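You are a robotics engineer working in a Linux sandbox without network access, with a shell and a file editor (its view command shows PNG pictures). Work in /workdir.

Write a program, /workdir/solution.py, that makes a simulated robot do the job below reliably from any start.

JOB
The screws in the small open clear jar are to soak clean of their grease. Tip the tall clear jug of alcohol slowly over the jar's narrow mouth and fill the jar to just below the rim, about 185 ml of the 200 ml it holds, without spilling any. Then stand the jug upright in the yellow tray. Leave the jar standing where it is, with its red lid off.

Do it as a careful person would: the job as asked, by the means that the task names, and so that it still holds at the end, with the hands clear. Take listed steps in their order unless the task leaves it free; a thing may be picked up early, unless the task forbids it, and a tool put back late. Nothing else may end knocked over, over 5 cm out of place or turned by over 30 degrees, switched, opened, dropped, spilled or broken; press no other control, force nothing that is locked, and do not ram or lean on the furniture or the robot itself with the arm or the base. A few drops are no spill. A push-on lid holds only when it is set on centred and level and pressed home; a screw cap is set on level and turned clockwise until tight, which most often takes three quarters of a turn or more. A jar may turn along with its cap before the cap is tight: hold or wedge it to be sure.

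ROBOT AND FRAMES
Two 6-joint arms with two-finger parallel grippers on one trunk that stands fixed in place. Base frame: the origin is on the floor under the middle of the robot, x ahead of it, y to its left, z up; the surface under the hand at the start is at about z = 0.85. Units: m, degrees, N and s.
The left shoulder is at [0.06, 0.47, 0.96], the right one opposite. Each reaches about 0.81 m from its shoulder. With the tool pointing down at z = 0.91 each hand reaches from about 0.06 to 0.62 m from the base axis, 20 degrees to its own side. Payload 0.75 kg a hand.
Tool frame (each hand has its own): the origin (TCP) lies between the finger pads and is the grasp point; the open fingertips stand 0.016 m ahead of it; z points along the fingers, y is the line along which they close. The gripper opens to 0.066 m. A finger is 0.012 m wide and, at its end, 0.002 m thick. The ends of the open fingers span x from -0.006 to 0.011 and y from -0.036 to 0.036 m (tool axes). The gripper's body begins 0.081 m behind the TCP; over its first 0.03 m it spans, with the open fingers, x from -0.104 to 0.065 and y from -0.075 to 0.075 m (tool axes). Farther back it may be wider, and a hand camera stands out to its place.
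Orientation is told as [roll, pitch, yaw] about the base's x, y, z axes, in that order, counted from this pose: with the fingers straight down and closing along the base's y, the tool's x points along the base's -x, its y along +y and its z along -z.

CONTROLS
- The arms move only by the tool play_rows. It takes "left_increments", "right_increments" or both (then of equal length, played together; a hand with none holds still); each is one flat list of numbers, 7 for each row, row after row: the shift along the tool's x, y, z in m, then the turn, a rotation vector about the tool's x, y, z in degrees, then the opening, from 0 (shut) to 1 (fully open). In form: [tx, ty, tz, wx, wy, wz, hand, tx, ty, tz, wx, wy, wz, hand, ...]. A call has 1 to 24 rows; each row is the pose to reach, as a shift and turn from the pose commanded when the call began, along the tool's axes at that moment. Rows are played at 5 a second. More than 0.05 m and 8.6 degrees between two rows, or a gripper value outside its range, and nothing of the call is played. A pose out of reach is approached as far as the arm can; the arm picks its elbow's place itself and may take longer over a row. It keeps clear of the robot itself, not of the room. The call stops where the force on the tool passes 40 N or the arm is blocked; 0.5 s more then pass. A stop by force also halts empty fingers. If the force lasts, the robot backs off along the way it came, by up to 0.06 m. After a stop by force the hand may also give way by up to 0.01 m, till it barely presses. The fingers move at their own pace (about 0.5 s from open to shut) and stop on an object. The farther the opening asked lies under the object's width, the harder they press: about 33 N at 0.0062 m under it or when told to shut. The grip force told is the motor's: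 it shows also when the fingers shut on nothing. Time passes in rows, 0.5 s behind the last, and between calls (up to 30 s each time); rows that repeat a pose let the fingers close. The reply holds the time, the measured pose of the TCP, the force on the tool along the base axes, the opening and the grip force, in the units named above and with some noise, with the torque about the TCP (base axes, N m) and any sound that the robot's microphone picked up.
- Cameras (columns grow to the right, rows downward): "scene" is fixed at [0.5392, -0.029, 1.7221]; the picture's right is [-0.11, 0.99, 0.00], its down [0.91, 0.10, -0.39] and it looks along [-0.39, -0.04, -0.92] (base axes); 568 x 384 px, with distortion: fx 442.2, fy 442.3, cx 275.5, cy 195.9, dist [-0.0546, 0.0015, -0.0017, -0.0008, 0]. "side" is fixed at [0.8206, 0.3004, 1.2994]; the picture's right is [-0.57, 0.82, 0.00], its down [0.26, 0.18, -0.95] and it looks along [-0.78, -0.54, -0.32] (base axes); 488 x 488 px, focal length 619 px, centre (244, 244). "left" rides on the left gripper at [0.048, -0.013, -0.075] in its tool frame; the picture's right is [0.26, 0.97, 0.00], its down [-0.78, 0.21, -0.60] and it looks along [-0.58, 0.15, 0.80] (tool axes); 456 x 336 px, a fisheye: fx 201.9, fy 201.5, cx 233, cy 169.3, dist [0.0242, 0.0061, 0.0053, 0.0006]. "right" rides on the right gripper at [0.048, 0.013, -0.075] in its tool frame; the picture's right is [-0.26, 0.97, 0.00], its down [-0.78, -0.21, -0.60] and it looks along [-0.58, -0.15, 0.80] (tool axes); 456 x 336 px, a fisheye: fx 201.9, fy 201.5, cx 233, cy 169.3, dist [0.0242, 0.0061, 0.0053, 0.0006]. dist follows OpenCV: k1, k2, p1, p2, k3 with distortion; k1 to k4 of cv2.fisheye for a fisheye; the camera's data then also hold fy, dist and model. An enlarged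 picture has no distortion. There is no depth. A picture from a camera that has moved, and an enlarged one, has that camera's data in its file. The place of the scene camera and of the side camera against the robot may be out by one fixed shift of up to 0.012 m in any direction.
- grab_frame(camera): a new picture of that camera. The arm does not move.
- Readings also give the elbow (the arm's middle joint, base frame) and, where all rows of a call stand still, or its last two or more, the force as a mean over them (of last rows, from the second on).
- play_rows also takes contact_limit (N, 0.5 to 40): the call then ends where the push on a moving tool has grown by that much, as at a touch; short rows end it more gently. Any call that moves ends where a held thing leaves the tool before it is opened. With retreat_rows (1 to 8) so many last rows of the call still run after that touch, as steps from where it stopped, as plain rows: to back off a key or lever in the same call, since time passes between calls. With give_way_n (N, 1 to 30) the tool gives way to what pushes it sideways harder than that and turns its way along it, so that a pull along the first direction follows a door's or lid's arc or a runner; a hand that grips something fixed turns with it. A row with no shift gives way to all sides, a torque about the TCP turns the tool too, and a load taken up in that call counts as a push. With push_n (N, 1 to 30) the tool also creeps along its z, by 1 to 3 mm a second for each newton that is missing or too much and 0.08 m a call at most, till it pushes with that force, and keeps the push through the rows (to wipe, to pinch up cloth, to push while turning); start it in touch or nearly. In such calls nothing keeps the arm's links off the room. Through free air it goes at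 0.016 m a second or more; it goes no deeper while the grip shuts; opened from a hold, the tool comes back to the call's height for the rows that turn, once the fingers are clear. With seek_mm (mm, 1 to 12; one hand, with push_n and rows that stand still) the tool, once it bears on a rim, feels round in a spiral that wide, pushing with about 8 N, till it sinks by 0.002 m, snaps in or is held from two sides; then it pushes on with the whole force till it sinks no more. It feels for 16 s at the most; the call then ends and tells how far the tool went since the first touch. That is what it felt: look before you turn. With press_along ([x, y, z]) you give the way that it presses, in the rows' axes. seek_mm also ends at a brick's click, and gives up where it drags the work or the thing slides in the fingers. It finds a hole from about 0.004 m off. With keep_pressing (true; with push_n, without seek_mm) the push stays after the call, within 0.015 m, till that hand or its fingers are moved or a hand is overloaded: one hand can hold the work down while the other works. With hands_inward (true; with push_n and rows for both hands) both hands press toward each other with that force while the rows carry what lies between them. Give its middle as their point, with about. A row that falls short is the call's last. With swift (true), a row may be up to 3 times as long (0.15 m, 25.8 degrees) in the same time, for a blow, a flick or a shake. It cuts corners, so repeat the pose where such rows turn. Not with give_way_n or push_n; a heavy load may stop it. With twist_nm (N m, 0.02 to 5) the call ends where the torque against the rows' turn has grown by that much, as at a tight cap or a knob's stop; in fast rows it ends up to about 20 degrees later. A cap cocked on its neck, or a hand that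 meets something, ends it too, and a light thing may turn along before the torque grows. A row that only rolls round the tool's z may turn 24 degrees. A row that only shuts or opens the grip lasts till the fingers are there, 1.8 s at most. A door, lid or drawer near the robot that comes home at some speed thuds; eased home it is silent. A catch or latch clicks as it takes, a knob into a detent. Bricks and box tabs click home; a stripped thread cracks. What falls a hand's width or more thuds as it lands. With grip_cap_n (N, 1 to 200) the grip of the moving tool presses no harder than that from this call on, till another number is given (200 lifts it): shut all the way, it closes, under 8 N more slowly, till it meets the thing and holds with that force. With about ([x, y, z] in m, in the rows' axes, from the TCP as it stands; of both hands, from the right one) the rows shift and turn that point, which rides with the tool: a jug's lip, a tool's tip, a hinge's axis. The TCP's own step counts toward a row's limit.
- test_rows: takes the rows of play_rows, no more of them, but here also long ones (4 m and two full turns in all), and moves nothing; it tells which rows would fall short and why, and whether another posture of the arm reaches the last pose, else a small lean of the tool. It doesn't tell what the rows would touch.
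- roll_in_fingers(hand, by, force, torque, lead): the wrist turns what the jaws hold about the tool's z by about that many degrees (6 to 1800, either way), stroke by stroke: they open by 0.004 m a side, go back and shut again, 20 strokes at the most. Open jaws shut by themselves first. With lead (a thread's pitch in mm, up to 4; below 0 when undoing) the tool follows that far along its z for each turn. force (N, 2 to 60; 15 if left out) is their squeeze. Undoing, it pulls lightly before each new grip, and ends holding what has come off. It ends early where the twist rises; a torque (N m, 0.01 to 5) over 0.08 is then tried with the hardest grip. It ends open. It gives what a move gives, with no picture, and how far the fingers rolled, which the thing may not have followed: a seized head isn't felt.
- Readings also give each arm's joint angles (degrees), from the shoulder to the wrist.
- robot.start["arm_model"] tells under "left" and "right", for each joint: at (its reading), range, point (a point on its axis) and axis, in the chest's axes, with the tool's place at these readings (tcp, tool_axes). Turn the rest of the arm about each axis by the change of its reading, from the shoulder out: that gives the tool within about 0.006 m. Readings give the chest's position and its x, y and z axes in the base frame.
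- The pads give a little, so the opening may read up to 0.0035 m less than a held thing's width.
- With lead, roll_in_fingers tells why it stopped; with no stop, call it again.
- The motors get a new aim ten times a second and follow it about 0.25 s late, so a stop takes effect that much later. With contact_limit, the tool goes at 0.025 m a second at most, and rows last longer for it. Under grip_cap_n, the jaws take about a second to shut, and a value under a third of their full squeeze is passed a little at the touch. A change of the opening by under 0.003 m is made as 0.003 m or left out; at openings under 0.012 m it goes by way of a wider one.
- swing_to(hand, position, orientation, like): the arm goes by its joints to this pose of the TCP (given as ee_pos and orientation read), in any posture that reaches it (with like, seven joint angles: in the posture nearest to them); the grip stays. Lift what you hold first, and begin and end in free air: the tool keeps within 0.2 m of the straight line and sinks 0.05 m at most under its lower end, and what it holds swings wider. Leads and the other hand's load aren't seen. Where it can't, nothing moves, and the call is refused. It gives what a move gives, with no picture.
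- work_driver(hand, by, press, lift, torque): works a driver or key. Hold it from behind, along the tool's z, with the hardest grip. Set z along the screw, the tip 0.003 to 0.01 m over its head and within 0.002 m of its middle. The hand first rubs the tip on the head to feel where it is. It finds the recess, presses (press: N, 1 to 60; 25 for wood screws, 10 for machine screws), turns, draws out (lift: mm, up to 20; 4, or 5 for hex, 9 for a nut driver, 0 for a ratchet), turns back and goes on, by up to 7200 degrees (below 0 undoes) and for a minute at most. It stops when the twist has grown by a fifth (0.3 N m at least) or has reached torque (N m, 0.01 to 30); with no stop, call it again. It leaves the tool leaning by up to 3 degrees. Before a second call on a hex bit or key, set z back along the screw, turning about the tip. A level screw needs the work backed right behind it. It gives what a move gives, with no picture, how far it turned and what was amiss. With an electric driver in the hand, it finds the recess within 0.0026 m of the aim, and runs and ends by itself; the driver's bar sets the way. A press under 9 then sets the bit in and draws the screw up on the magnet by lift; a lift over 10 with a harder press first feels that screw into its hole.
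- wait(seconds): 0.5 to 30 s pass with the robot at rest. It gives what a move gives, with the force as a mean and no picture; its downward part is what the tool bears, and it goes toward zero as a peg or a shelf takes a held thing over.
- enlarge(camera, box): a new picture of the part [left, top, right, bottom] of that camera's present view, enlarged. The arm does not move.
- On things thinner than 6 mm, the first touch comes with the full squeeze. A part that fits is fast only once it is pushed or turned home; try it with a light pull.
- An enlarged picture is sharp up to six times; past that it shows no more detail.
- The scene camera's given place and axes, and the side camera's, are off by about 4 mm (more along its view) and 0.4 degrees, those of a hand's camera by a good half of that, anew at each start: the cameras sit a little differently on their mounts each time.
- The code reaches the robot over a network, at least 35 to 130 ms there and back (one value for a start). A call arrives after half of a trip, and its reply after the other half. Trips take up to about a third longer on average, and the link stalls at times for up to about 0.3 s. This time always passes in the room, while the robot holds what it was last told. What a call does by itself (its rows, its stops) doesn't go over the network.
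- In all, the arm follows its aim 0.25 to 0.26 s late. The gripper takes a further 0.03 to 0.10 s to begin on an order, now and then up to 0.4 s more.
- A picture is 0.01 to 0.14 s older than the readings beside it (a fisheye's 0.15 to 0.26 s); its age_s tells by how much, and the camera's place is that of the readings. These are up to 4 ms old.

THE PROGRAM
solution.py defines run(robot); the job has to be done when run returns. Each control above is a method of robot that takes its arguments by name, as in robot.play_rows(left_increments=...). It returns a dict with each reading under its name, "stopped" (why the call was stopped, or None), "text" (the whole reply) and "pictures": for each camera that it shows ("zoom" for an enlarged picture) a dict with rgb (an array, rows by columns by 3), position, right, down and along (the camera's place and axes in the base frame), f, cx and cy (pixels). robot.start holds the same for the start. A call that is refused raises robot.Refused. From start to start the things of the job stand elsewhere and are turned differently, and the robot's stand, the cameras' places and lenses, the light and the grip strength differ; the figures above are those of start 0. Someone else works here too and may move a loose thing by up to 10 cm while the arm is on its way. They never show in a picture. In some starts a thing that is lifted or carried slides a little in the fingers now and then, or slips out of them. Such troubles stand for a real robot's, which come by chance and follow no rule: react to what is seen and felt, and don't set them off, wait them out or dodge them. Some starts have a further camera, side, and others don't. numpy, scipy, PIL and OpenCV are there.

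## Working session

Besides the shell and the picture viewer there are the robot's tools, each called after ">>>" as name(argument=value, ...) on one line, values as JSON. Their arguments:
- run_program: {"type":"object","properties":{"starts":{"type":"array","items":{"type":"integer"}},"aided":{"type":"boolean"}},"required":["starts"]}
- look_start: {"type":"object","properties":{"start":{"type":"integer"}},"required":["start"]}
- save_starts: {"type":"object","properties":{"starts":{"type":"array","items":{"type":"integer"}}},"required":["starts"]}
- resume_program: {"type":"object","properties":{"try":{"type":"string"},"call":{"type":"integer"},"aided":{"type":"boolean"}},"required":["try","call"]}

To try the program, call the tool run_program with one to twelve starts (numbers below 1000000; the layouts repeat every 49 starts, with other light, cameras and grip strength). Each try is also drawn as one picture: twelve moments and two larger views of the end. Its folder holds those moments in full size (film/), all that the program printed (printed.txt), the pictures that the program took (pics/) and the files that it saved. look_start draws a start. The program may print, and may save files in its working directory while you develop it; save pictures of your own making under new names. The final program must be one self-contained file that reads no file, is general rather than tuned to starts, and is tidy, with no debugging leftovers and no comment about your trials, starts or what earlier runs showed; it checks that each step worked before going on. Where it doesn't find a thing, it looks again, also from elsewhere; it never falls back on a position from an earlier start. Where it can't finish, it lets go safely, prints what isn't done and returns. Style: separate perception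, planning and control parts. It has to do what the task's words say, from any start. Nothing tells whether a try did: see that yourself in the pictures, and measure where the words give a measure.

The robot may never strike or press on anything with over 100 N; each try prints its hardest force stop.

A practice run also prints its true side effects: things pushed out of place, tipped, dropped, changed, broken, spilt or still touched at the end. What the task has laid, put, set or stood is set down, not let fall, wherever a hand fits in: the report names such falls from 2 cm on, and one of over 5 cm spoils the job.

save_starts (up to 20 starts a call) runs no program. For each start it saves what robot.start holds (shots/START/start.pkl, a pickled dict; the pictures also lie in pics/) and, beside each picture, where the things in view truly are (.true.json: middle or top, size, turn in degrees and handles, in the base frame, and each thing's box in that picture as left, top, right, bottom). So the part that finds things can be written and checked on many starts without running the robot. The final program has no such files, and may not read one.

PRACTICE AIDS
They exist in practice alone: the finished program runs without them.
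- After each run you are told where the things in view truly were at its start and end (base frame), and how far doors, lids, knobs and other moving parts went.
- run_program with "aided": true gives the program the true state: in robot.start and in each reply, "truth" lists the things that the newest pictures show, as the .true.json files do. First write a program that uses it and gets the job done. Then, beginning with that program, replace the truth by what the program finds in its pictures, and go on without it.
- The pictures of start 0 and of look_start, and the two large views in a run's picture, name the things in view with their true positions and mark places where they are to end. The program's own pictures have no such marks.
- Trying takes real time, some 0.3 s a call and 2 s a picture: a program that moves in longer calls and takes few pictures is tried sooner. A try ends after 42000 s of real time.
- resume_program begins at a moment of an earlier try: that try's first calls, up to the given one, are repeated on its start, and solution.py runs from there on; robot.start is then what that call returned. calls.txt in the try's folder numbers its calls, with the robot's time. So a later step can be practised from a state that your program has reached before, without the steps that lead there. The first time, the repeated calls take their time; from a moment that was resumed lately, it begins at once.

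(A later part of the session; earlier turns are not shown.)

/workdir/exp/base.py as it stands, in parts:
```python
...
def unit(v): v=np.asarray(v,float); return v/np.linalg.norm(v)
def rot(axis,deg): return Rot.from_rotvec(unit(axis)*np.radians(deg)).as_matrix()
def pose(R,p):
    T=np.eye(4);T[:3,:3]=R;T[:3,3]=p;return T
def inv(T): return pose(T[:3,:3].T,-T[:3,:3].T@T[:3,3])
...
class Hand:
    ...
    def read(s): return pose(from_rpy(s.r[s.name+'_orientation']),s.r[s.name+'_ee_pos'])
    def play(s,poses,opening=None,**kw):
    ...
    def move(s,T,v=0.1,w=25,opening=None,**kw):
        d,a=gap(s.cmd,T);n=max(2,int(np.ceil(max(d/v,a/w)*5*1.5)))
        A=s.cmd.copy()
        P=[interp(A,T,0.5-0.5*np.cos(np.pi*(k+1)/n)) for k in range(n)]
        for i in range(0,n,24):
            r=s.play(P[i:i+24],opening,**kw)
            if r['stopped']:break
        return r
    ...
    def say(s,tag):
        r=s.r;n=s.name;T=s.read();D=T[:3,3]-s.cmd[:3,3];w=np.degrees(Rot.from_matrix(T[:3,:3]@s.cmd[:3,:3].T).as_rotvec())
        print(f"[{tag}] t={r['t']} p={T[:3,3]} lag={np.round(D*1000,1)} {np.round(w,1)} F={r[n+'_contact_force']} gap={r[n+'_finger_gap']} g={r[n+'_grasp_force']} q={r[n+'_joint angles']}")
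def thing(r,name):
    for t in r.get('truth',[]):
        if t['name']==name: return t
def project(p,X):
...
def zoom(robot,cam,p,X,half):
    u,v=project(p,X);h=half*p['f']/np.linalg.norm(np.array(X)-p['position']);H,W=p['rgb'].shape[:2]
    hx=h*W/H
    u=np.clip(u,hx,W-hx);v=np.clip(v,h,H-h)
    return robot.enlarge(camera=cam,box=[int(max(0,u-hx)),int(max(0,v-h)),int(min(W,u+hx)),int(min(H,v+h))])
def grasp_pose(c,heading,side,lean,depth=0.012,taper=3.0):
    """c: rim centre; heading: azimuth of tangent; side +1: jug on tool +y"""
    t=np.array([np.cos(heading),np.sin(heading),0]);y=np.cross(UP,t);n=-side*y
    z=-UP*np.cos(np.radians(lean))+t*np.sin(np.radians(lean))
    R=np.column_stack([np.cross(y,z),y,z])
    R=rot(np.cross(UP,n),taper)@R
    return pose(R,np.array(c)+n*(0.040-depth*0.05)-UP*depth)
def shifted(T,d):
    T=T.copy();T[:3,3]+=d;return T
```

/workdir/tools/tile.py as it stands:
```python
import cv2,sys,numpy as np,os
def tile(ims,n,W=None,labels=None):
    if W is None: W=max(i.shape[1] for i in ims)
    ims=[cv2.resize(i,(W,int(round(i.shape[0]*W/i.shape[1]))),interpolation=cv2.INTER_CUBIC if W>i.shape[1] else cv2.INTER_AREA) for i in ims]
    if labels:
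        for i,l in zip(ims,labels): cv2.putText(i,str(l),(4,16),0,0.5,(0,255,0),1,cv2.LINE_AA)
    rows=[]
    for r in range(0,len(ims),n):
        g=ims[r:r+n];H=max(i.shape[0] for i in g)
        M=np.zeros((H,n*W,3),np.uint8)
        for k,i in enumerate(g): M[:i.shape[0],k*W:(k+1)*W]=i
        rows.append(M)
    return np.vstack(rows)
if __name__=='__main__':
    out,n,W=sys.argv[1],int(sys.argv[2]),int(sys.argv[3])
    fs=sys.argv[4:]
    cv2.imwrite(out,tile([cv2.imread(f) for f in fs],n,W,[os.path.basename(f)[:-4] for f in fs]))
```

View /workdir/my/a.png

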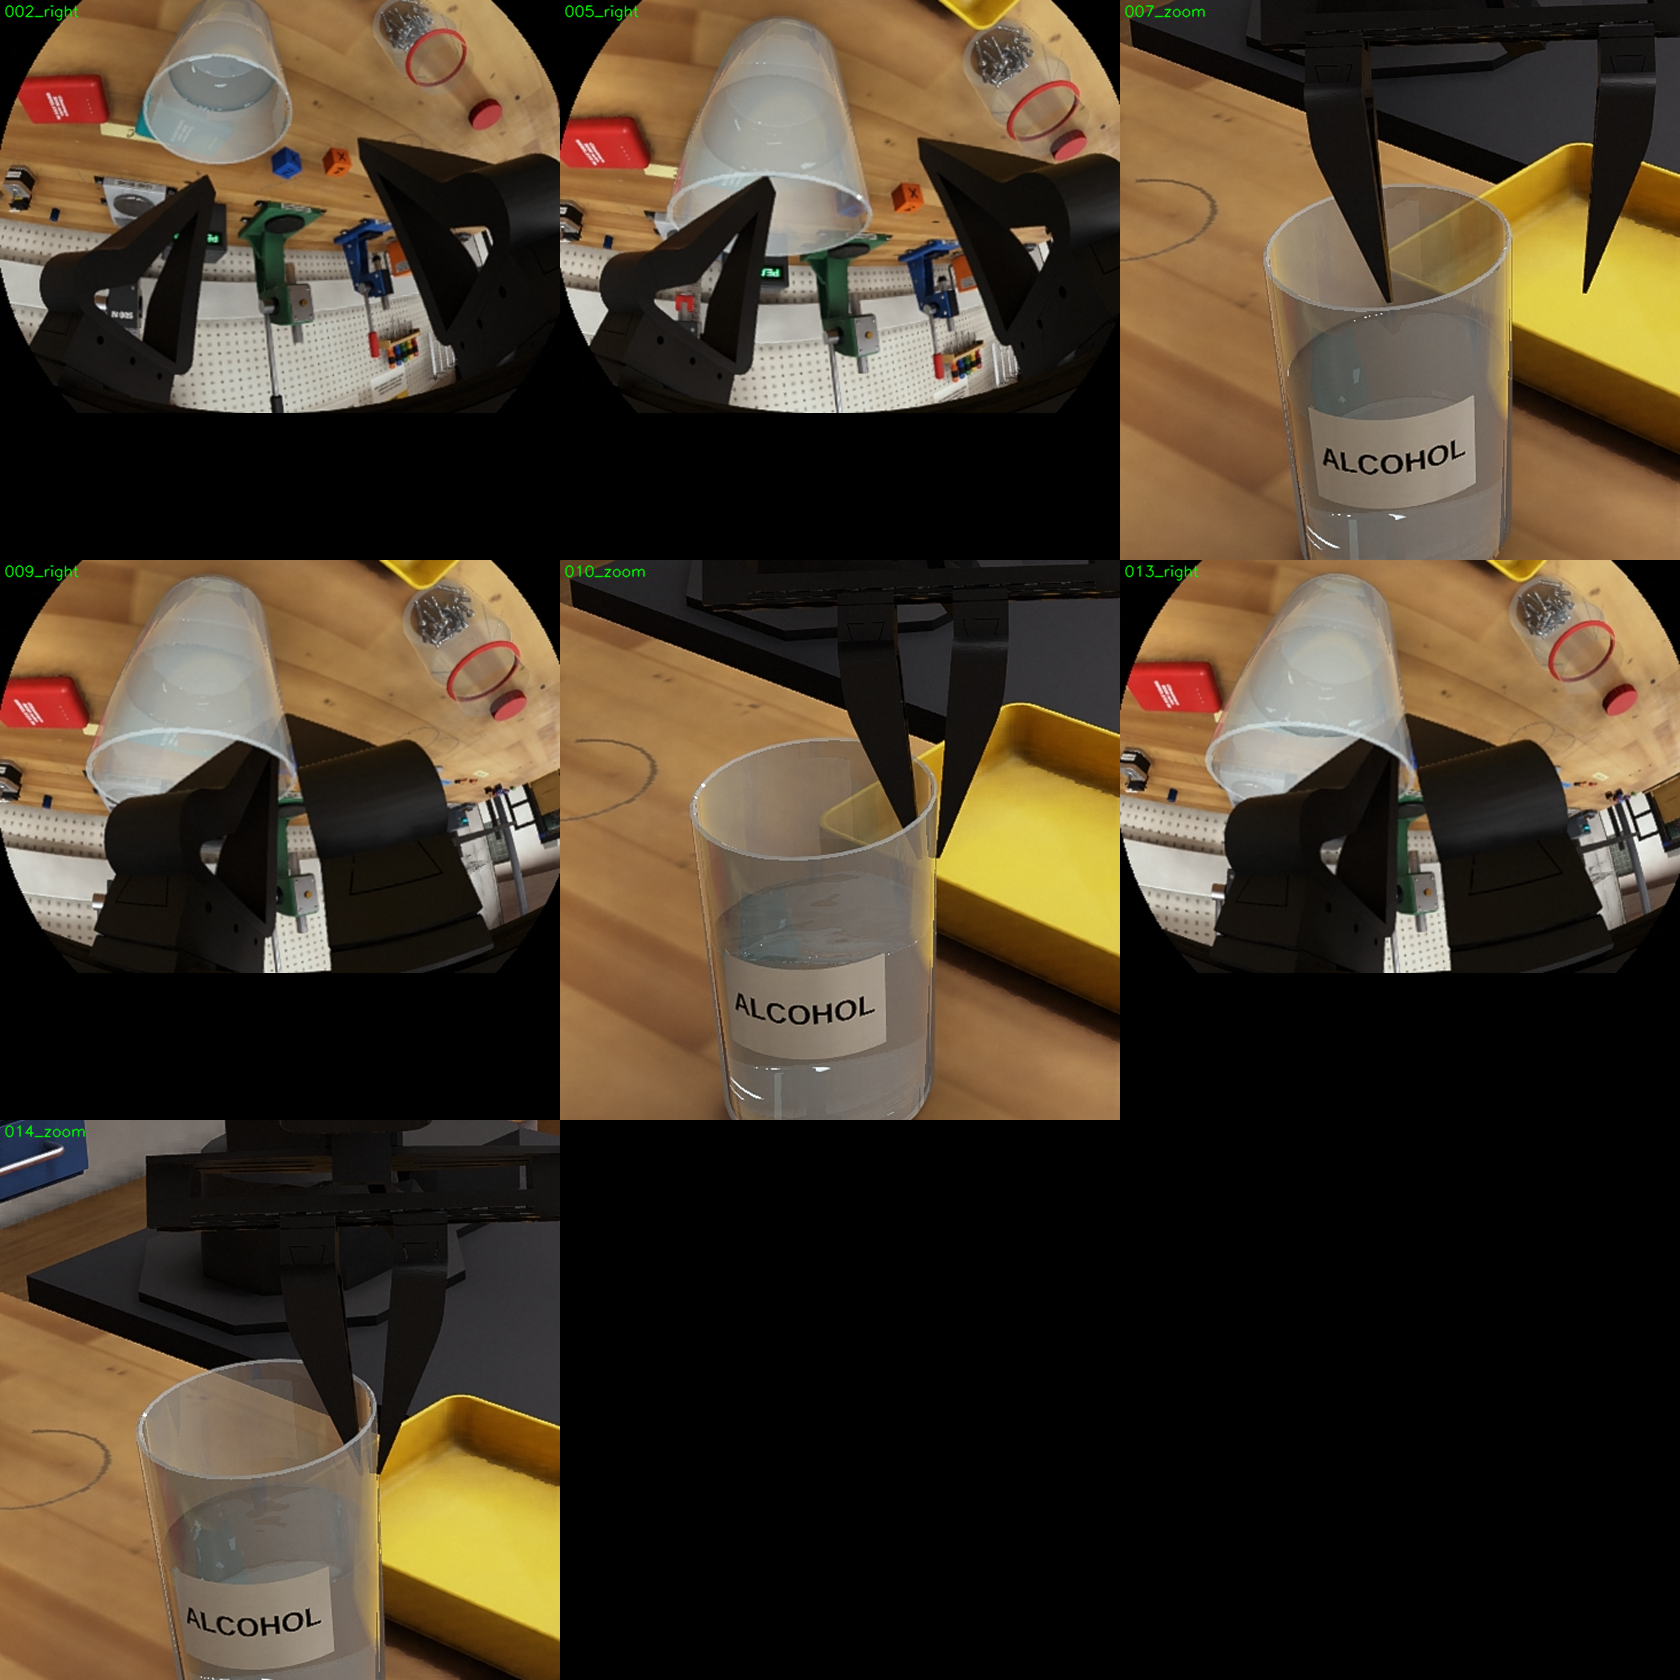

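```bash
cd /workdir; cat >> exp/base.py <<'E'
class Kin:
    IDX=[0,1,3,4,5,6]
    def __init__(s,start,name):
        m=start['arm_model'][name];C=pose(np.array(start['chest axes']).T,start['chest position'])
        s.q0=np.array(m['at'])[s.IDX];s.rng=np.array(m['range'])[s.IDX]
        s.P=np.array(m['point'])[s.IDX]@C[:3,:3].T+C[:3,3];s.A=np.array([unit(a) for a in np.array(m['axis'])[s.IDX]])@C[:3,:3].T
        U,_,V=np.linalg.svd(np.array(m['tool_axes']).T);s.T0=C@pose(U@V,m['tcp'])
    def fk(s,q,jac=False):
        M=np.eye(4);ax=[];pt=[]
        for i in range(6):
            ax.append(M[:3,:3]@s.A[i]);pt.append(M[:3,:3]@s.P[i]+M[:3,3])
            R=Rot.from_rotvec(s.A[i]*np.radians(q[i]-s.q0[i])).as_matrix();M=M@pose(R,s.P[i]-R@s.P[i])
        T=M@s.T0
        if not jac:return T
        ax=np.array(ax);return T,np.vstack([np.cross(ax,T[:3,3]-np.array(pt)).T,ax.T])
    def ik(s,T,q):
        q=np.array(q,float)
        for _ in range(60):
            F,J=s.fk(q,True);e=np.r_[T[:3,3]-F[:3,3],Rot.from_matrix(T[:3,:3]@F[:3,:3].T).as_rotvec()]
            if np.abs(e).max()<1e-6:break
            q+=np.clip(np.degrees(np.linalg.solve(J.T@J+1e-5*np.eye(6),J.T@e)),-15,15)
        return q
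def look_pose(cam,target,name):
    """tool pose that puts the hand camera at cam with target on the plane between the fingers"""
    a=unit(np.array(target)-cam);y=unit(np.cross(UP,a));z=rot(y,36)@a
    R=np.column_stack([np.cross(y,z),y,z]);o=np.array([0.048,-0.013 if name=='left' else 0.013,-0.075])
    return pose(R,cam-R@o)
E
cat > exp/e2.py <<'E'
def run(robot):
    s=robot.start
    jug=np.array(thing(s,'alcohol jug')['centre']);jar=np.array(thing(s,'screw jar')['centre'])
    H=Hand(robot,'right');O=Hand(robot,'left');K=Kin(s,'right')
    log=[]
    def note(tag):
        q=np.array(H.r['right_joint angles'])[K.IDX];qc=K.ik(H.cmd,q)
        print(f"[{tag}] t={H.r['t']} q={q} dq={np.round(qc-q,1)} gap={H.r['right_finger_gap']}");log.append((tag,H.r['t'],H.cmd.copy(),H.read(),q,qc))
    def settle(T,n=2):
        for i in range(n):
            H.move(T@inv(H.read())@H.cmd);note('settle')
    neck=jar+[0,0,0.03]
    O.move(look_pose(neck+[0,0.27,0.08],neck,'left'),v=0.2,w=25);O.say('obs')
    sh=np.array([0.06,-0.47,0.96]);hd=np.arctan2(*(jug-sh)[1::-1])
    G=grasp_pose(jug+[0,0,0.06],hd,-1,30,depth=0.016)
    H.move(shifted(G,[0,0,0.07]),v=0.15,w=25);note('above')
    H.move(G);note('at');settle(G,1)
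    H.play([H.cmd]*5,0.0);note('shut')
    H.move(shifted(G,[0,0,0.08]),v=0.05);note('lift')
    r=robot.grab_frame(camera='right');t=thing(r,'alcohol jug');print(t)
    tan=np.array([np.cos(hd),np.sin(hd),0]);p=np.cross(tan,UP)
    J=pose(np.column_stack([p,np.cross(UP,p),UP]),np.array(t['centre'])+[0,0,0.06]+0.041*p)
    TJ=inv(H.read())@J
    hd=np.radians(65);tan=np.array([np.cos(hd),np.sin(hd),0]);p=np.cross(tan,UP)
    def lip(th,back,h): return pose(rot(np.cross(UP,p),th)@np.column_stack([p,np.cross(UP,p),UP]),jar+[0,0,0.0415+h]-back*p)
    H.move(lip(0,0.05,0.16)@inv(TJ),v=0.08);note('over')
    H.move(lip(35,0.025,0.07)@inv(TJ),v=0.05,w=12);note('35')
    off=np.zeros(3)
    po=robot.grab_frame(camera='left')['pictures']['left'];ps=robot.grab_frame(camera='side')['pictures']['side']
    for th in [42,44,46,48,50,52,54,56,58,60,62,64,66,68,70,72]:
        L=lip(th,0.008,0.03)
        T=shifted(L@inv(TJ),off)
        if th==42:
            for i in range(3):
                settle(shifted(L@inv(TJ),off),1)
                r=robot.grab_frame(camera='right');t=thing(r,'alcohol jug')
                off=(H.read()@TJ@[-0.041,0,-0.06,1])[:3]-t['centre'];print(t['centre'],t['tilt'],off)
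        else:
            H.move(T@inv(H.read())@H.cmd,w=2);note(th)
        r=zoom(robot,'left',po,neck,0.06);t=thing(r,'alcohol jug')
        Lr=H.read()@TJ
        off=(Lr@[-0.041,0,-0.06,1])[:3]-t['centre']
        print(th,'true tilt',t['tilt'],'read',round(np.degrees(np.arccos(Lr[2,2])),1),'off',np.round(off*1000),'lip err',np.round((Lr[:3,3]-off-L[:3,3])*1000),[k for k in t if k not in('name','centre','size','yaw','tilt','foot_top_z')],H.r['text'].count('sound'))
        robot.grab_frame(camera='right')
        H.r=robot.wait(seconds=1.5);note('wait')
    H.move(lip(35,0.025,0.07)@inv(TJ),v=0.05,w=25);note('back')
    zoom(robot,'left',po,neck,0.06);zoom(robot,'side',ps,neck,0.06);robot.grab_frame(camera='left')
    pickle.dump(log,open('log.pkl','wb'))
E
cat exp/base.py exp/e2.py > solution.py
```

```text
(no output)
```

>>> run_program(starts=[0], aided=true)

```text
start 0: the program ran to its end; ended at 105 s after 85 calls; force stops 0; side effects: spilled 39 ml or g; spilled 39 ml, and the words allow no drop; alcohol jug is still touched; something was spilt; picture: runs/005_start0/film.png
truly, at the start (base frame, m): alcohol jug middle [0.435, -0.108, 0.91], turned 132.0 degrees; screw jar middle [0.347, 0.03, 0.891], turned -93.0 degrees; kitting tray floor top [0.275, -0.119, 0.853], turned -90.0 degrees; kitting tray middle [0.275, -0.119, 0.865], turned -90.0 degrees; lid middle [0.35, 0.25, 0.857], turned -90.0 degrees; test cube middle [0.55, 0.1, 0.865], turned -80.0 degrees; power bank middle [0.55, -0.27, 0.86], turned 10.0 degrees; test cube middle [0.58, 0.03, 0.865], turned -105.0 degrees; power bank middle [0.56, -0.12, 0.86], turned -10.0 degrees; battery drawer middle [0.39, -0.321, 0.743], slid to 0.0 (shut 0.0, open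 0.32); hub bearing middle [0.58, 0.275, 0.875], slid to 0.0 (shut 0.0, open 0.006)
truly, at the end (base frame, m): alcohol jug middle [0.267, 0.065, 0.958], turned 135.0 degrees; screw jar middle [0.347, 0.03, 0.891], turned -93.0 degrees; kitting tray floor top [0.275, -0.119, 0.853], turned -90.0 degrees; lid middle [0.35, 0.25, 0.857], turned -90.0 degrees; test cube middle [0.55, 0.1, 0.865], turned -80.0 degrees; kitting tray middle [0.275, -0.119, 0.865], turned -90.0 degrees; wheel hub middle [0.58, 0.275, 0.861], turned -90.0 degrees; test cube middle [0.58, 0.03, 0.865], turned -105.0 degrees; power bank middle [0.56, -0.12, 0.86], turned -10.0 degrees; cable lug middle [0.562, 0.555, 0.856], turned -78.0 degrees; arbor press ram middle [0.77, 0.13, 1.041], slid to -0.0 (shut 0.0, open 0.06)
truly, parts that move: battery drawer slides from 0 (shut) to 320 (open) mm: 0 at the start, 0 to 0 on the way, 0 at the end; hub bearing slides from 0 (shut) to 6 (open) mm: 0 at the start, 0 to 0 on the way, 0 at the end; arbor press ram slides from 0 (shut) to 60 (open) mm: -0 at the start, -0 to -0 on the way, -0 at the end; load stand zero button slides from 0 (shut) to 3 (open) mm: -0 at the start, -0 to -0 on the way, -0 at the end; load stand ram slides from 0 (shut) to 60 (open) mm: -0 at the start, -0 to -0 on the way, -0 at the end; load stand lever turns from 0 (shut) to 75 (open) degrees: -0 at the start, -0 to -0 on the way, -0 at the end; wheel drawer slides from 0 (shut) to 320 (open) mm: 0 at the start, 0 to 0 on the way, 0 at the end
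  59.3  67.7 -18.6] dq=[-0.2 -0.3  0.2  1.4 -0.2 -0.5] gap=0.0046
56 true tilt 56 read 56.1 off [ -6.   0. -13.] lip err [ 0. -0.  1.] [] 0
[wait] t=66.8 q=[ 51.5  32.5  69.4  59.4  67.7 -18.7] dq=[-0.1 -0.4  0.3  1.3 -0.2 -0.4] gap=0.0046
[58] t=68.7 q=[ 51.1  32.9  69.4  61.3  68.4 -19.3] dq=[-0.2 -0.3  0.2  1.1  0.  -0.1] gap=0.0046
58 true tilt 58 read 58.0 off [ -6.  -0. -13.] lip err [0. 1. 0.] [] 0
[wait] t=71.0 q=[ 51.   32.9  69.4  61.3  68.5 -19.3] dq=[-0.1 -0.3  0.2  1.1 -0.1 -0.1] gap=0.0046
[60] t=73.1 q=[ 50.4  33.2  69.4  62.7  69.5 -19.1] dq=[-0.1 -0.2  0.1  1.3  0.  -0.3] gap=0.0046
60 true tilt 60 read 59.9 off [ -7.   0. -13.] lip err [-0. -1. -1.] [] 0
[wait] t=75.3 q=[ 50.4  33.3  69.3  62.7  69.6 -19.1] dq=[-0.1 -0.3  0.2  1.3 -0.1 -0.3] gap=0.0046
[62] t=77.7 q=[ 49.8  33.8  69.1  64.8  70.6 -19.3] dq=[-0.1 -0.4  0.2  1.3 -0.1 -0.5] gap=0.0046
62 true tilt 62 read 62.2 off [ -8.   0. -13.] lip err [ 1. -0.  0.] [] 0
[wait] t=79.9 q=[ 49.8  33.8  68.9  64.9  70.6 -19.3] dq=[-0.1 -0.4  0.4  1.2 -0.1 -0.5] gap=0.0046
[64] t=81.9 q=[ 49.2  34.1  69.   66.9  71.4 -20.1] dq=[-0.  -0.4  0.5  0.9 -0.1 -0.2] gap=0.0046
64 true tilt 64 read 64.1 off [ -8.   1. -13.] lip err [1. 0. 3.] [] 0
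[wait] t=84.1 q=[ 49.2  34.1  69.   66.9  71.5 -20.1] dq=[-0.  -0.4  0.5  0.9 -0.2 -0.2] gap=0.0046
[66] t=86.3 q=[ 48.9  34.2  69.6  68.2  71.7 -20.3] dq=[-0.2  0.1 -0.1  1.1  0.6  0.1] gap=0.0046
66 true tilt 65 read 65.5 off [ -8.   1. -13.] lip err [-0. -1.  1.] [] 0
[wait] t=88.5 q=[ 48.9  34.2  69.7  68.3  71.7 -20.3] dq=[-0.2  0.1 -0.2  1.   0.6  0.1] gap=0.0046
[68] t=91.1 q=[ 48.3  35.5  68.6  70.   73.8 -19.9] dq=[-0.2 -0.1 -0.1  1.3  0.1 -0.2] gap=0.0046
68 true tilt 68 read 68.1 off [ -9.   1. -14.] lip err [-0. -0. -0.] [] 0
[wait] t=93.3 q=[ 48.3  35.5  68.4  70.1  73.8 -19.9] dq=[-0.2 -0.1  0.1  1.2  0.1 -0.2] gap=0.0046
[70] t=95.5 q=[ 47.8  35.8  68.5  72.4  74.2 -20.4] dq=[-0.2 -0.2  0.6  0.9  0.1 -0.4] gap=0.0046
70 true tilt 70 read 70.3 off [ -9.   1. -14.] lip err [1. 2. 3.] [] 0
[wait] t=97.6 q=[ 47.7  35.8  68.5  72.4  74.2 -20.4] dq=[-0.1 -0.2  0.6  0.9  0.1 -0.4] gap=0.0046
[72] t=99.6 q=[ 47.4  35.9  68.9  73.5  74.9 -20.7] dq=[-0.3  0.1  0.4  1.1  0.4 -0.2] gap=0.0043
72 true tilt 71 read 71.5 off [ -9.   1. -14.] lip err [1. 0. 2.] [] 0
[wait] t=101.8 q=[ 47.4  36.   68.9  73.5  75.  -20.7] dq=[-0.3  0.   0.4  1.1  0.3 -0.2] gap=0.0043
[back] t=104.8 q=[60.2 30.8 63.2 33.6 65.  -4.8] dq=[ 0.3 -2.4 -0.4  0.1 -0.3  0.4] gap=0.0043
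```

```bash
cd /workdir; head -40 runs/005_start0/printed.txt; python3 tools/tile.py my/a.png 5 340 $(ls runs/005_start0/pics/*zoom.png)
```

```text
[obs] t=7.0 p=[0.3602 0.2162 0.9772] lag=[ 0.2 -0.1  6.5] [-0.8 -0.5  0. ] F=[0.4, -2.6, 5.0] gap=0.066 g=0.1 q=[23.5, -1.1, 0.0, 116.1, 43.1, 55.7, -88.9]
[above] t=10.9 q=[50.7 13.  84.9 -7.4 53.   8.6] dq=[-0.2  0.3 -0.2  0.  -0.3  0. ] gap=0.066
[at] t=12.7 q=[50.6 16.2 93.2 -8.7 41.  10.4] dq=[-0.1  0.4  0.5 -0.3 -0.5  0.6] gap=0.066
[settle] t=13.7 q=[50.5 16.6 93.5 -9.  40.6 10.7] dq=[-0.   0.4  0.7 -0.2 -0.5  0.8] gap=0.066
[shut] t=15.7 q=[50.5 16.6 93.7 -9.2 40.5 11.4] dq=[-0.   0.4  0.5 -0.  -0.4  0.1] gap=0.005
[lift] t=18.8 q=[50.5 15.4 83.5 -7.4 55.   9. ] dq=[ 0.  -2.3 -0.4  0.2 -0.5 -0.7] gap=0.0046
{'name': 'alcohol jug', 'centre': [0.431, -0.118, 0.965], 'size': [0.084, 0.082, 0.12], 'yaw': 118.0, 'tilt': 0, 'foot_top_z': [0.905, 1.026]}
[over] t=24.3 q=[76.  33.3 42.9 -8.3 78.9 10.9] dq=[ 0.  -0.7  0.2  0.1 -0.4 -0.4] gap=0.0046
[35] t=29.3 q=[60.8 31.  62.1 32.6 65.1 -4.2] dq=[-0.3 -2.6  0.7  1.1 -0.4 -0.2] gap=0.0046
[settle] t=30.7 q=[ 55.5  30.3  68.8  44.5  62.8 -13.5] dq=[-0.3 -2.8  0.2  1.  -0.1 -0.3] gap=0.0046
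[0.28, 0.06, 0.951] 43 [-0.0027 -0.0002 -0.01  ]
[settle] t=31.7 q=[ 55.8  30.2  69.7  44.8  61.6 -14.5] dq=[ 0.1 -2.7  0.6  1.  -0.3 -0.4] gap=0.0046
[0.279, 0.062, 0.947] 43 [-0.0028 -0.0001 -0.0101]
[settle] t=32.8 q=[ 56.1  30.2  69.8  44.8  61.5 -14.6] dq=[ 0.2 -2.6  0.5  1.  -0.3 -0.3] gap=0.0046
[0.276, 0.063, 0.947] 42 [-0.0027  0.0001 -0.0103]
42 true tilt 42 read 42.0 off [ -3.   0. -10.] lip err [ 0. -0.  2.] [] 0
[wait] t=35.0 q=[ 56.2  30.1  69.9  44.8  61.5 -14.6] dq=[ 0.1 -2.5  0.4  1.  -0.3 -0.3] gap=0.0046
[44] t=37.2 q=[ 55.7  30.   69.9  46.8  62.3 -15.2] dq=[-0.2 -1.8 -0.   1.  -0.1 -0.1] gap=0.0046
44 true tilt 44 read 43.9 off [ -3.   0. -11.] lip err [-2. -0.  4.] [] 0
[wait] t=39.4 q=[ 55.7  30.   69.9  46.8  62.4 -15.2] dq=[-0.2 -1.8 -0.   1.  -0.2 -0.1] gap=0.0046
[46] t=41.8 q=[ 54.8  30.   69.6  48.7  63.2 -15.5] dq=[-0.2 -0.8 -0.2  1.2 -0.1 -0.4] gap=0.0046
46 true tilt 46 read 45.6 off [ -4.   0. -11.] lip err [ 1. -1.  9.] [] 0
[wait] t=44.0 q=[ 54.8  30.   69.6  48.7  63.2 -15.5] dq=[-0.2 -0.8 -0.2  1.2 -0.1 -0.4] gap=0.0046
[48] t=46.6 q=[ 54.2  30.7  69.3  50.8  64.2 -16.1] dq=[-0.3 -0.3  0.1  1.4 -0.2 -0.6] gap=0.0046
48 true tilt 48 read 47.7 off [ -4.  -0. -12.] lip err [0. 0. 7.] [] 0
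[wait] t=48.8 q=[ 54.1  30.7  69.2  50.8  64.2 -16.1] dq=[-0.2 -0.3  0.2  1.4 -0.2 -0.6] gap=0.0046
[50] t=51.2 q=[ 53.4  31.3  69.6  53.5  64.9 -17.4] dq=[-0.2 -0.1  0.   1.1 -0.1 -0.2] gap=0.0046
50 true tilt 50 read 50.1 off [ -4.  -0. -11.] lip err [1. 0. 1.] [] 0
[wait] t=53.4 q=[ 53.3  31.4  69.8  53.5  64.9 -17.5] dq=[-0.1 -0.2 -0.2  1.1 -0.1 -0.1] gap=0.0046
[52] t=55.6 q=[ 52.9  31.7  69.4  54.9  65.7 -17.3] dq=[-0.2 -0.1 -0.2  1.3  0.2 -0.2] gap=0.0046
52 true tilt 52 read 51.8 off [ -5.  -0. -11.] lip err [1. 1. 0.] [] 0
[wait] t=57.8 q=[ 52.9  31.8  69.3  54.9  65.7 -17.3] dq=[-0.2 -0.2 -0.1  1.3  0.2 -0.2] gap=0.0046
[54] t=60.2 q=[ 52.1  32.3  69.   56.8  67.2 -17.5] dq=[-0.1 -0.5  0.3  1.5 -0.2 -0.5] gap=0.0046
54 true tilt 54 read 53.9 off [ -6.   0. -12.] lip err [ 1. -1.  1.] [] 0
[wait] t=62.4 q=[ 52.1  32.3  69.   56.8  67.2 -17.5] dq=[-0.1 -0.5  0.3  1.5 -0.2 -0.5] gap=0.0046
[56] t=64.5 q=[ 51.6  32.4  69.5  59.3  67.7 -18.6] dq=[-0.2 -0.3  0.2  1.4 -0.2 -0.5] gap=0.0046
56 true tilt 56 read 56.1 off [ -6.   0. -13.] lip err [ 0. -0.  1.] [] 0
[wait] t=66.8 q=[ 51.5  32.5  69.4  59.4  67.7 -18.7] dq=[-0.1 -0.4  0.3  1.3 -0.2 -0.4] gap=0.0046
[58] t=68.7 q=[ 51.1  32.9  69.4  61.3  68.4 -19.3] dq=[-0.2 -0.3  0.2  1.1  0.  -0.1] gap=0.0046
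58 true tilt 58 read 58.0 off [ -6.  -0. -13.] lip err [0. 1. 0.] [] 0
```

View /workdir/my/a.png

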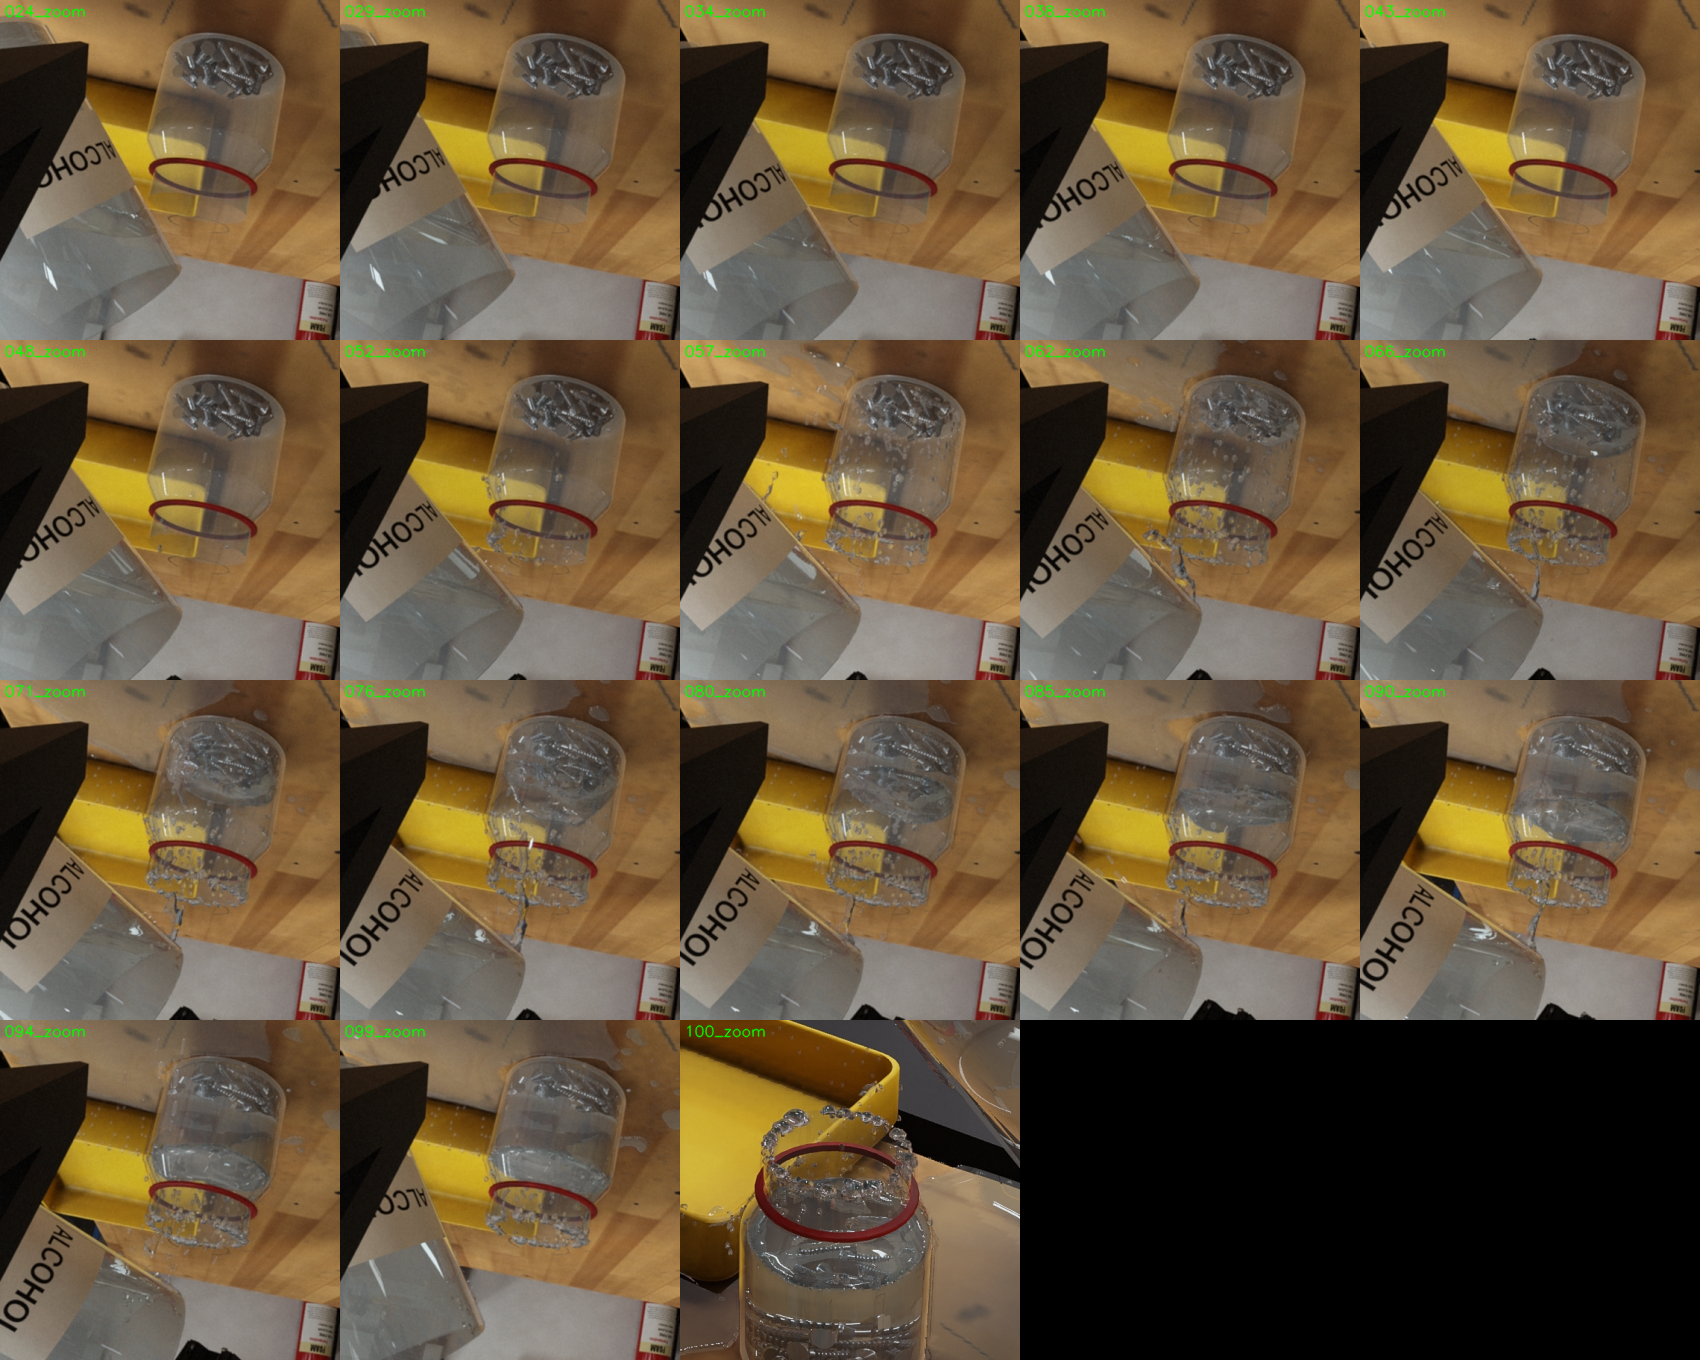

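```bash
cd /workdir; python3 - <<'E'
import cv2,sys
sys.path.insert(0,'tools')
from tile import tile
P='runs/005_start0/pics/'
import glob
print(sorted(f[-13:] for f in glob.glob(P+'*right.png')))
ims=[cv2.imread(P+f'{k:03d}_zoom.png')[::-1,::-1].copy() for k in (57,62,66,76)]
print(ims[0].shape)
ims+= [cv2.imread(P+f'{k:03d}_right.png') for k in (58,77)]
cv2.imwrite('my/a.png',tile(ims,3,600))
E
cat runs/005_start0/pics/057_zoom.json
```

```text
['000_right.png', '011_right.png', '019_right.png', '021_right.png', '023_right.png', '025_right.png', '030_right.png', '035_right.png', '039_right.png', '044_right.png', '049_right.png', '053_right.png', '058_right.png', '063_right.png', '067_right.png', '072_right.png', '077_right.png', '081_right.png', '086_right.png', '091_right.png', '095_right.png']
(456, 456, 3)
{"position": [0.3476, 0.3011, 1.0025], "right": [0.9659, 0.2019, -0.1623], "down": [0.2098, -0.2419, 0.9474], "along": [0.1521, -0.949, -0.276], "f": 738.5, "cx": 354.3, "cy": 267.9, "age_s": 0.18}
```

View /workdir/my/a.png

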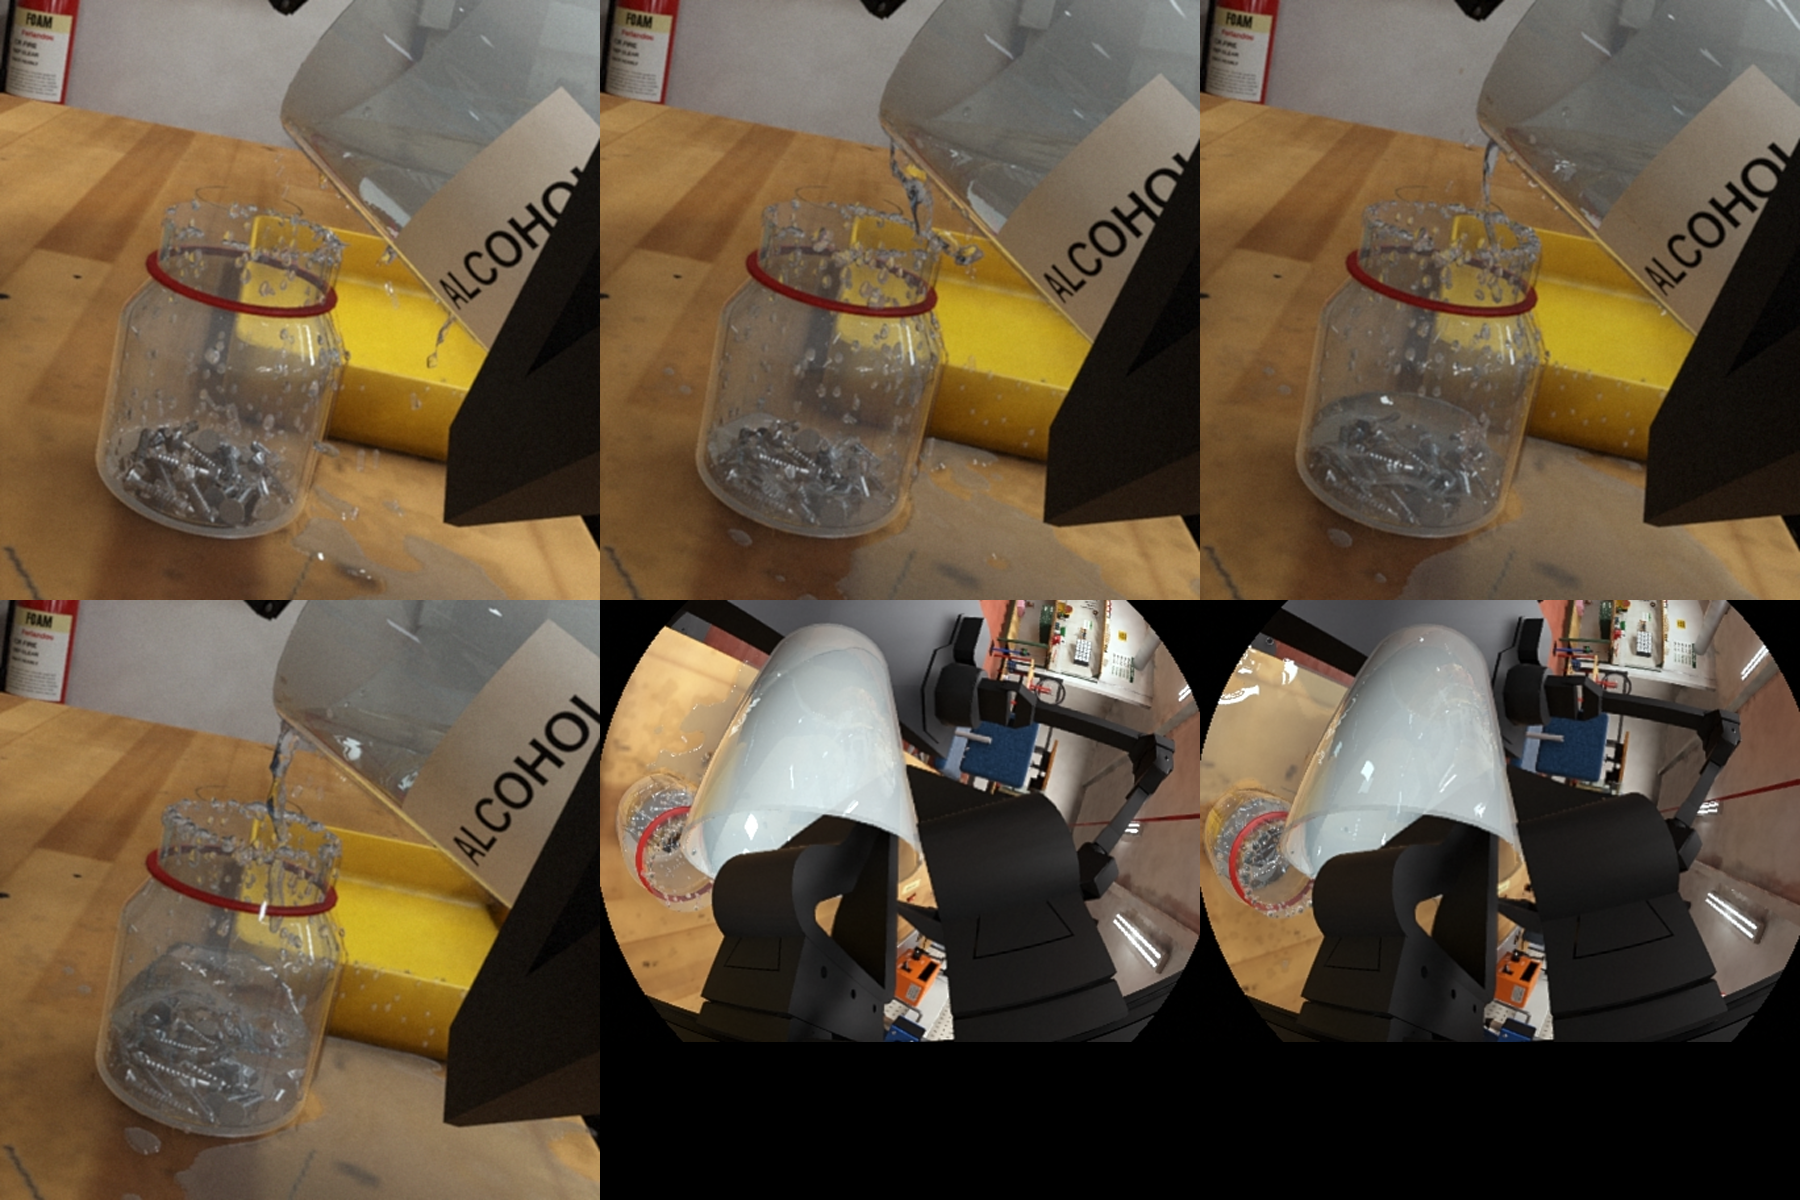

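```bash
cd /workdir; ls -la --time-style=full-iso runs/005_start0 runs/004_start0 exp | head -40; ls -la --time-style=full-iso runs/005_start0/pics | sed -n '4p;20p;40p;60p;80p'; sed -n 10,32p runs/005_start0/calls.txt
```

```text
exp:
total 24
drwxr-xr-x 2 agent agent 4096 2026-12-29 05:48:46.457198744 +0000 .
drwxr-xr-x 9 agent agent 4096 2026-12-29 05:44:37.907350817 +0000 ..
-rw-r--r-- 1 agent agent 5332 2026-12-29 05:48:46.457198744 +0000 base.py
-rw-r--r-- 1 agent agent 1060 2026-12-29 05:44:37.915176162 +0000 e1.py
-rw-r--r-- 1 agent agent 2850 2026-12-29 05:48:46.461198744 +0000 e2.py

runs/004_start0:
total 1100
drwxr-xr-x 4 agent agent    4096 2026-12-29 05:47:43.365196083 +0000 .
drwxr-xr-x 5 agent agent    4096 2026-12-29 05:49:05.889199564 +0000 ..
-rw-r--r-- 1 agent agent     257 1970-01-01 00:00:00.000000000 +0000 calls.txt
drwxr-xr-x 2 agent agent    4096 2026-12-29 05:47:43.345196082 +0000 film
-rw-r--r-- 1 agent agent 1090068 1970-01-01 00:00:00.000000000 +0000 film.png
drwxr-xr-x 2 agent agent    4096 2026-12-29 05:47:13.637037403 +0000 pics
-rw-r--r-- 1 agent agent    2638 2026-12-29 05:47:13.641194829 +0000 printed.txt
-rw-r--r-- 1 agent agent    4894 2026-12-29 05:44:59.084439414 +0000 solution.py

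runs/005_start0:
total 1368
drwxr-xr-x 4 agent agent    4096 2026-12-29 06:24:58.405290353 +0000 .
drwxr-xr-x 5 agent agent    4096 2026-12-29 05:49:05.889199564 +0000 ..
-rw-r--r-- 1 agent agent    1601 1970-01-01 00:00:00.000000000 +0000 calls.txt
drwxr-xr-x 2 agent agent    4096 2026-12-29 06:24:58.393290353 +0000 film
-rw-r--r-- 1 agent agent 1339368 1970-01-01 00:00:00.000000000 +0000 film.png
-rw-r--r-- 1 agent agent   20791 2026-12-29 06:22:14.092084314 +0000 log.pkl
drwxr-xr-x 2 agent agent    4096 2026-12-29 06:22:14.082665618 +0000 pics
-rw-r--r-- 1 agent agent    5738 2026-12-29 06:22:02.401842783 +0000 printed.txt
-rw-r--r-- 1 agent agent    8182 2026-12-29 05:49:05.896809417 +0000 solution.py
-rw-r--r-- 1 agent agent    272 1970-01-01 00:00:00.000000000 +0000 000_left.json
-rw-r--r-- 1 agent agent    271 1970-01-01 00:00:00.000000000 +0000 021_right.json
-rw-r--r-- 1 agent agent    198 1970-01-01 00:00:00.000000000 +0000 043_zoom.json
-rw-r--r-- 1 agent agent    198 1970-01-01 00:00:00.000000000 +0000 066_zoom.json
-rw-r--r-- 1 agent agent    199 1970-01-01 00:00:00.000000000 +0000 090_zoom.json
10 29.3 s play_rows
11 29.3 s grab_frame
12 29.5 s grab_frame
13 30.7 s play_rows
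14 30.8 s grab_frame
15 31.7 s play_rows
16 31.8 s grab_frame
17 32.8 s play_rows
18 32.9 s grab_frame
19 32.9 s enlarge
20 33.0 s grab_frame
21 35.0 s wait
22 37.2 s play_rows
23 37.3 s enlarge
24 37.4 s grab_frame
25 39.4 s wait
26 41.8 s play_rows
27 41.9 s enlarge
28 42.0 s grab_frame
29 44.0 s wait
30 46.6 s play_rows
31 46.7 s enlarge
32 46.7 s grab_frame
```

```bash
cd /workdir; cat > tools/pic.py <<'E'
import cv2,json,numpy as np,sys
sys.path.insert(0,'/workdir/exp');sys.path.insert(0,'/workdir/tools')
from base import *
from tile import tile
def load(f):
    p=json.load(open(f[:-4]+'.json'))
    for k in('position','right','down','along','dist'):
        if k in p:p[k]=np.array(p[k],float)
    p['rgb']=cv2.imread(f)[:,:,::-1].copy();return p
def circ(c,r,n=(0,0,1),N=120):
    n=unit(n);a=unit(np.cross(n,[0.3,1,0.1]));b=np.cross(n,a);t=np.linspace(0,2*np.pi,N,endpoint=False)[:,None]
    return np.array(c)+r*(np.cos(t)*a+np.sin(t)*b)
def draw(p,sets,k=2,box=None,gain=1.0):
    im=cv2.resize(np.clip(p['rgb'][:,:,::-1]*gain,0,255).astype(np.uint8),None,fx=k,fy=k,interpolation=cv2.INTER_CUBIC)
    cols=[(0,255,0),(255,255,0),(0,255,255),(255,0,255),(255,128,0),(0,128,255)]
    for i,X in enumerate(sets):
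        for u,v in (project(p,X) if np.shape(X)[-1]==3 else np.array(X)).reshape(-1,2):
            if abs(u)<5000 and abs(v)<5000: cv2.circle(im,(int(round((u*k-.5)*4)),int(round((v*k-.5)*4))),4,cols[i%6],-1,cv2.LINE_AA,2)
    if box: im=im[int(box[1]*k):int(box[3]*k),int(box[0]*k):int(box[2]*k)]
    return im
E
python3 - <<'E'
import sys;sys.path.insert(0,'/workdir/tools')
from pic import *
from scipy.optimize import least_squares
p=load('/workdir/runs/003_start6/pics/001_zoom.png')
im=cv2.resize(p['rgb'][:,:,::-1],None,fx=4,fy=4,interpolation=cv2.INTER_CUBIC)[360:1520,480:1320]
im=np.clip((im.astype(float)-40)*1.7,0,255).astype(np.uint8)
for y in range(0,im.shape[0],100): cv2.line(im,(0,y),(12,y),(0,255,0));cv2.putText(im,str((y+360)/4),(14,y+4),0,.4,(0,255,0))
for x in range(0,im.shape[1],100): cv2.line(im,(x,0),(x,12),(0,255,0));cv2.putText(im,str((x+480)/4),(x-10,24),0,.4,(0,255,0))
p=load('/workdir/runs/005_start0/pics/100_zoom.png')
b=cv2.resize(np.clip(p['rgb'][:,:,::-1]*1.5,0,255).astype(np.uint8),(1160,1160),interpolation=cv2.INTER_CUBIC)[:,150:1000]
cv2.imwrite('/workdir/my/a.png',np.hstack([im,b]))
E
```

```text
(no output)
```

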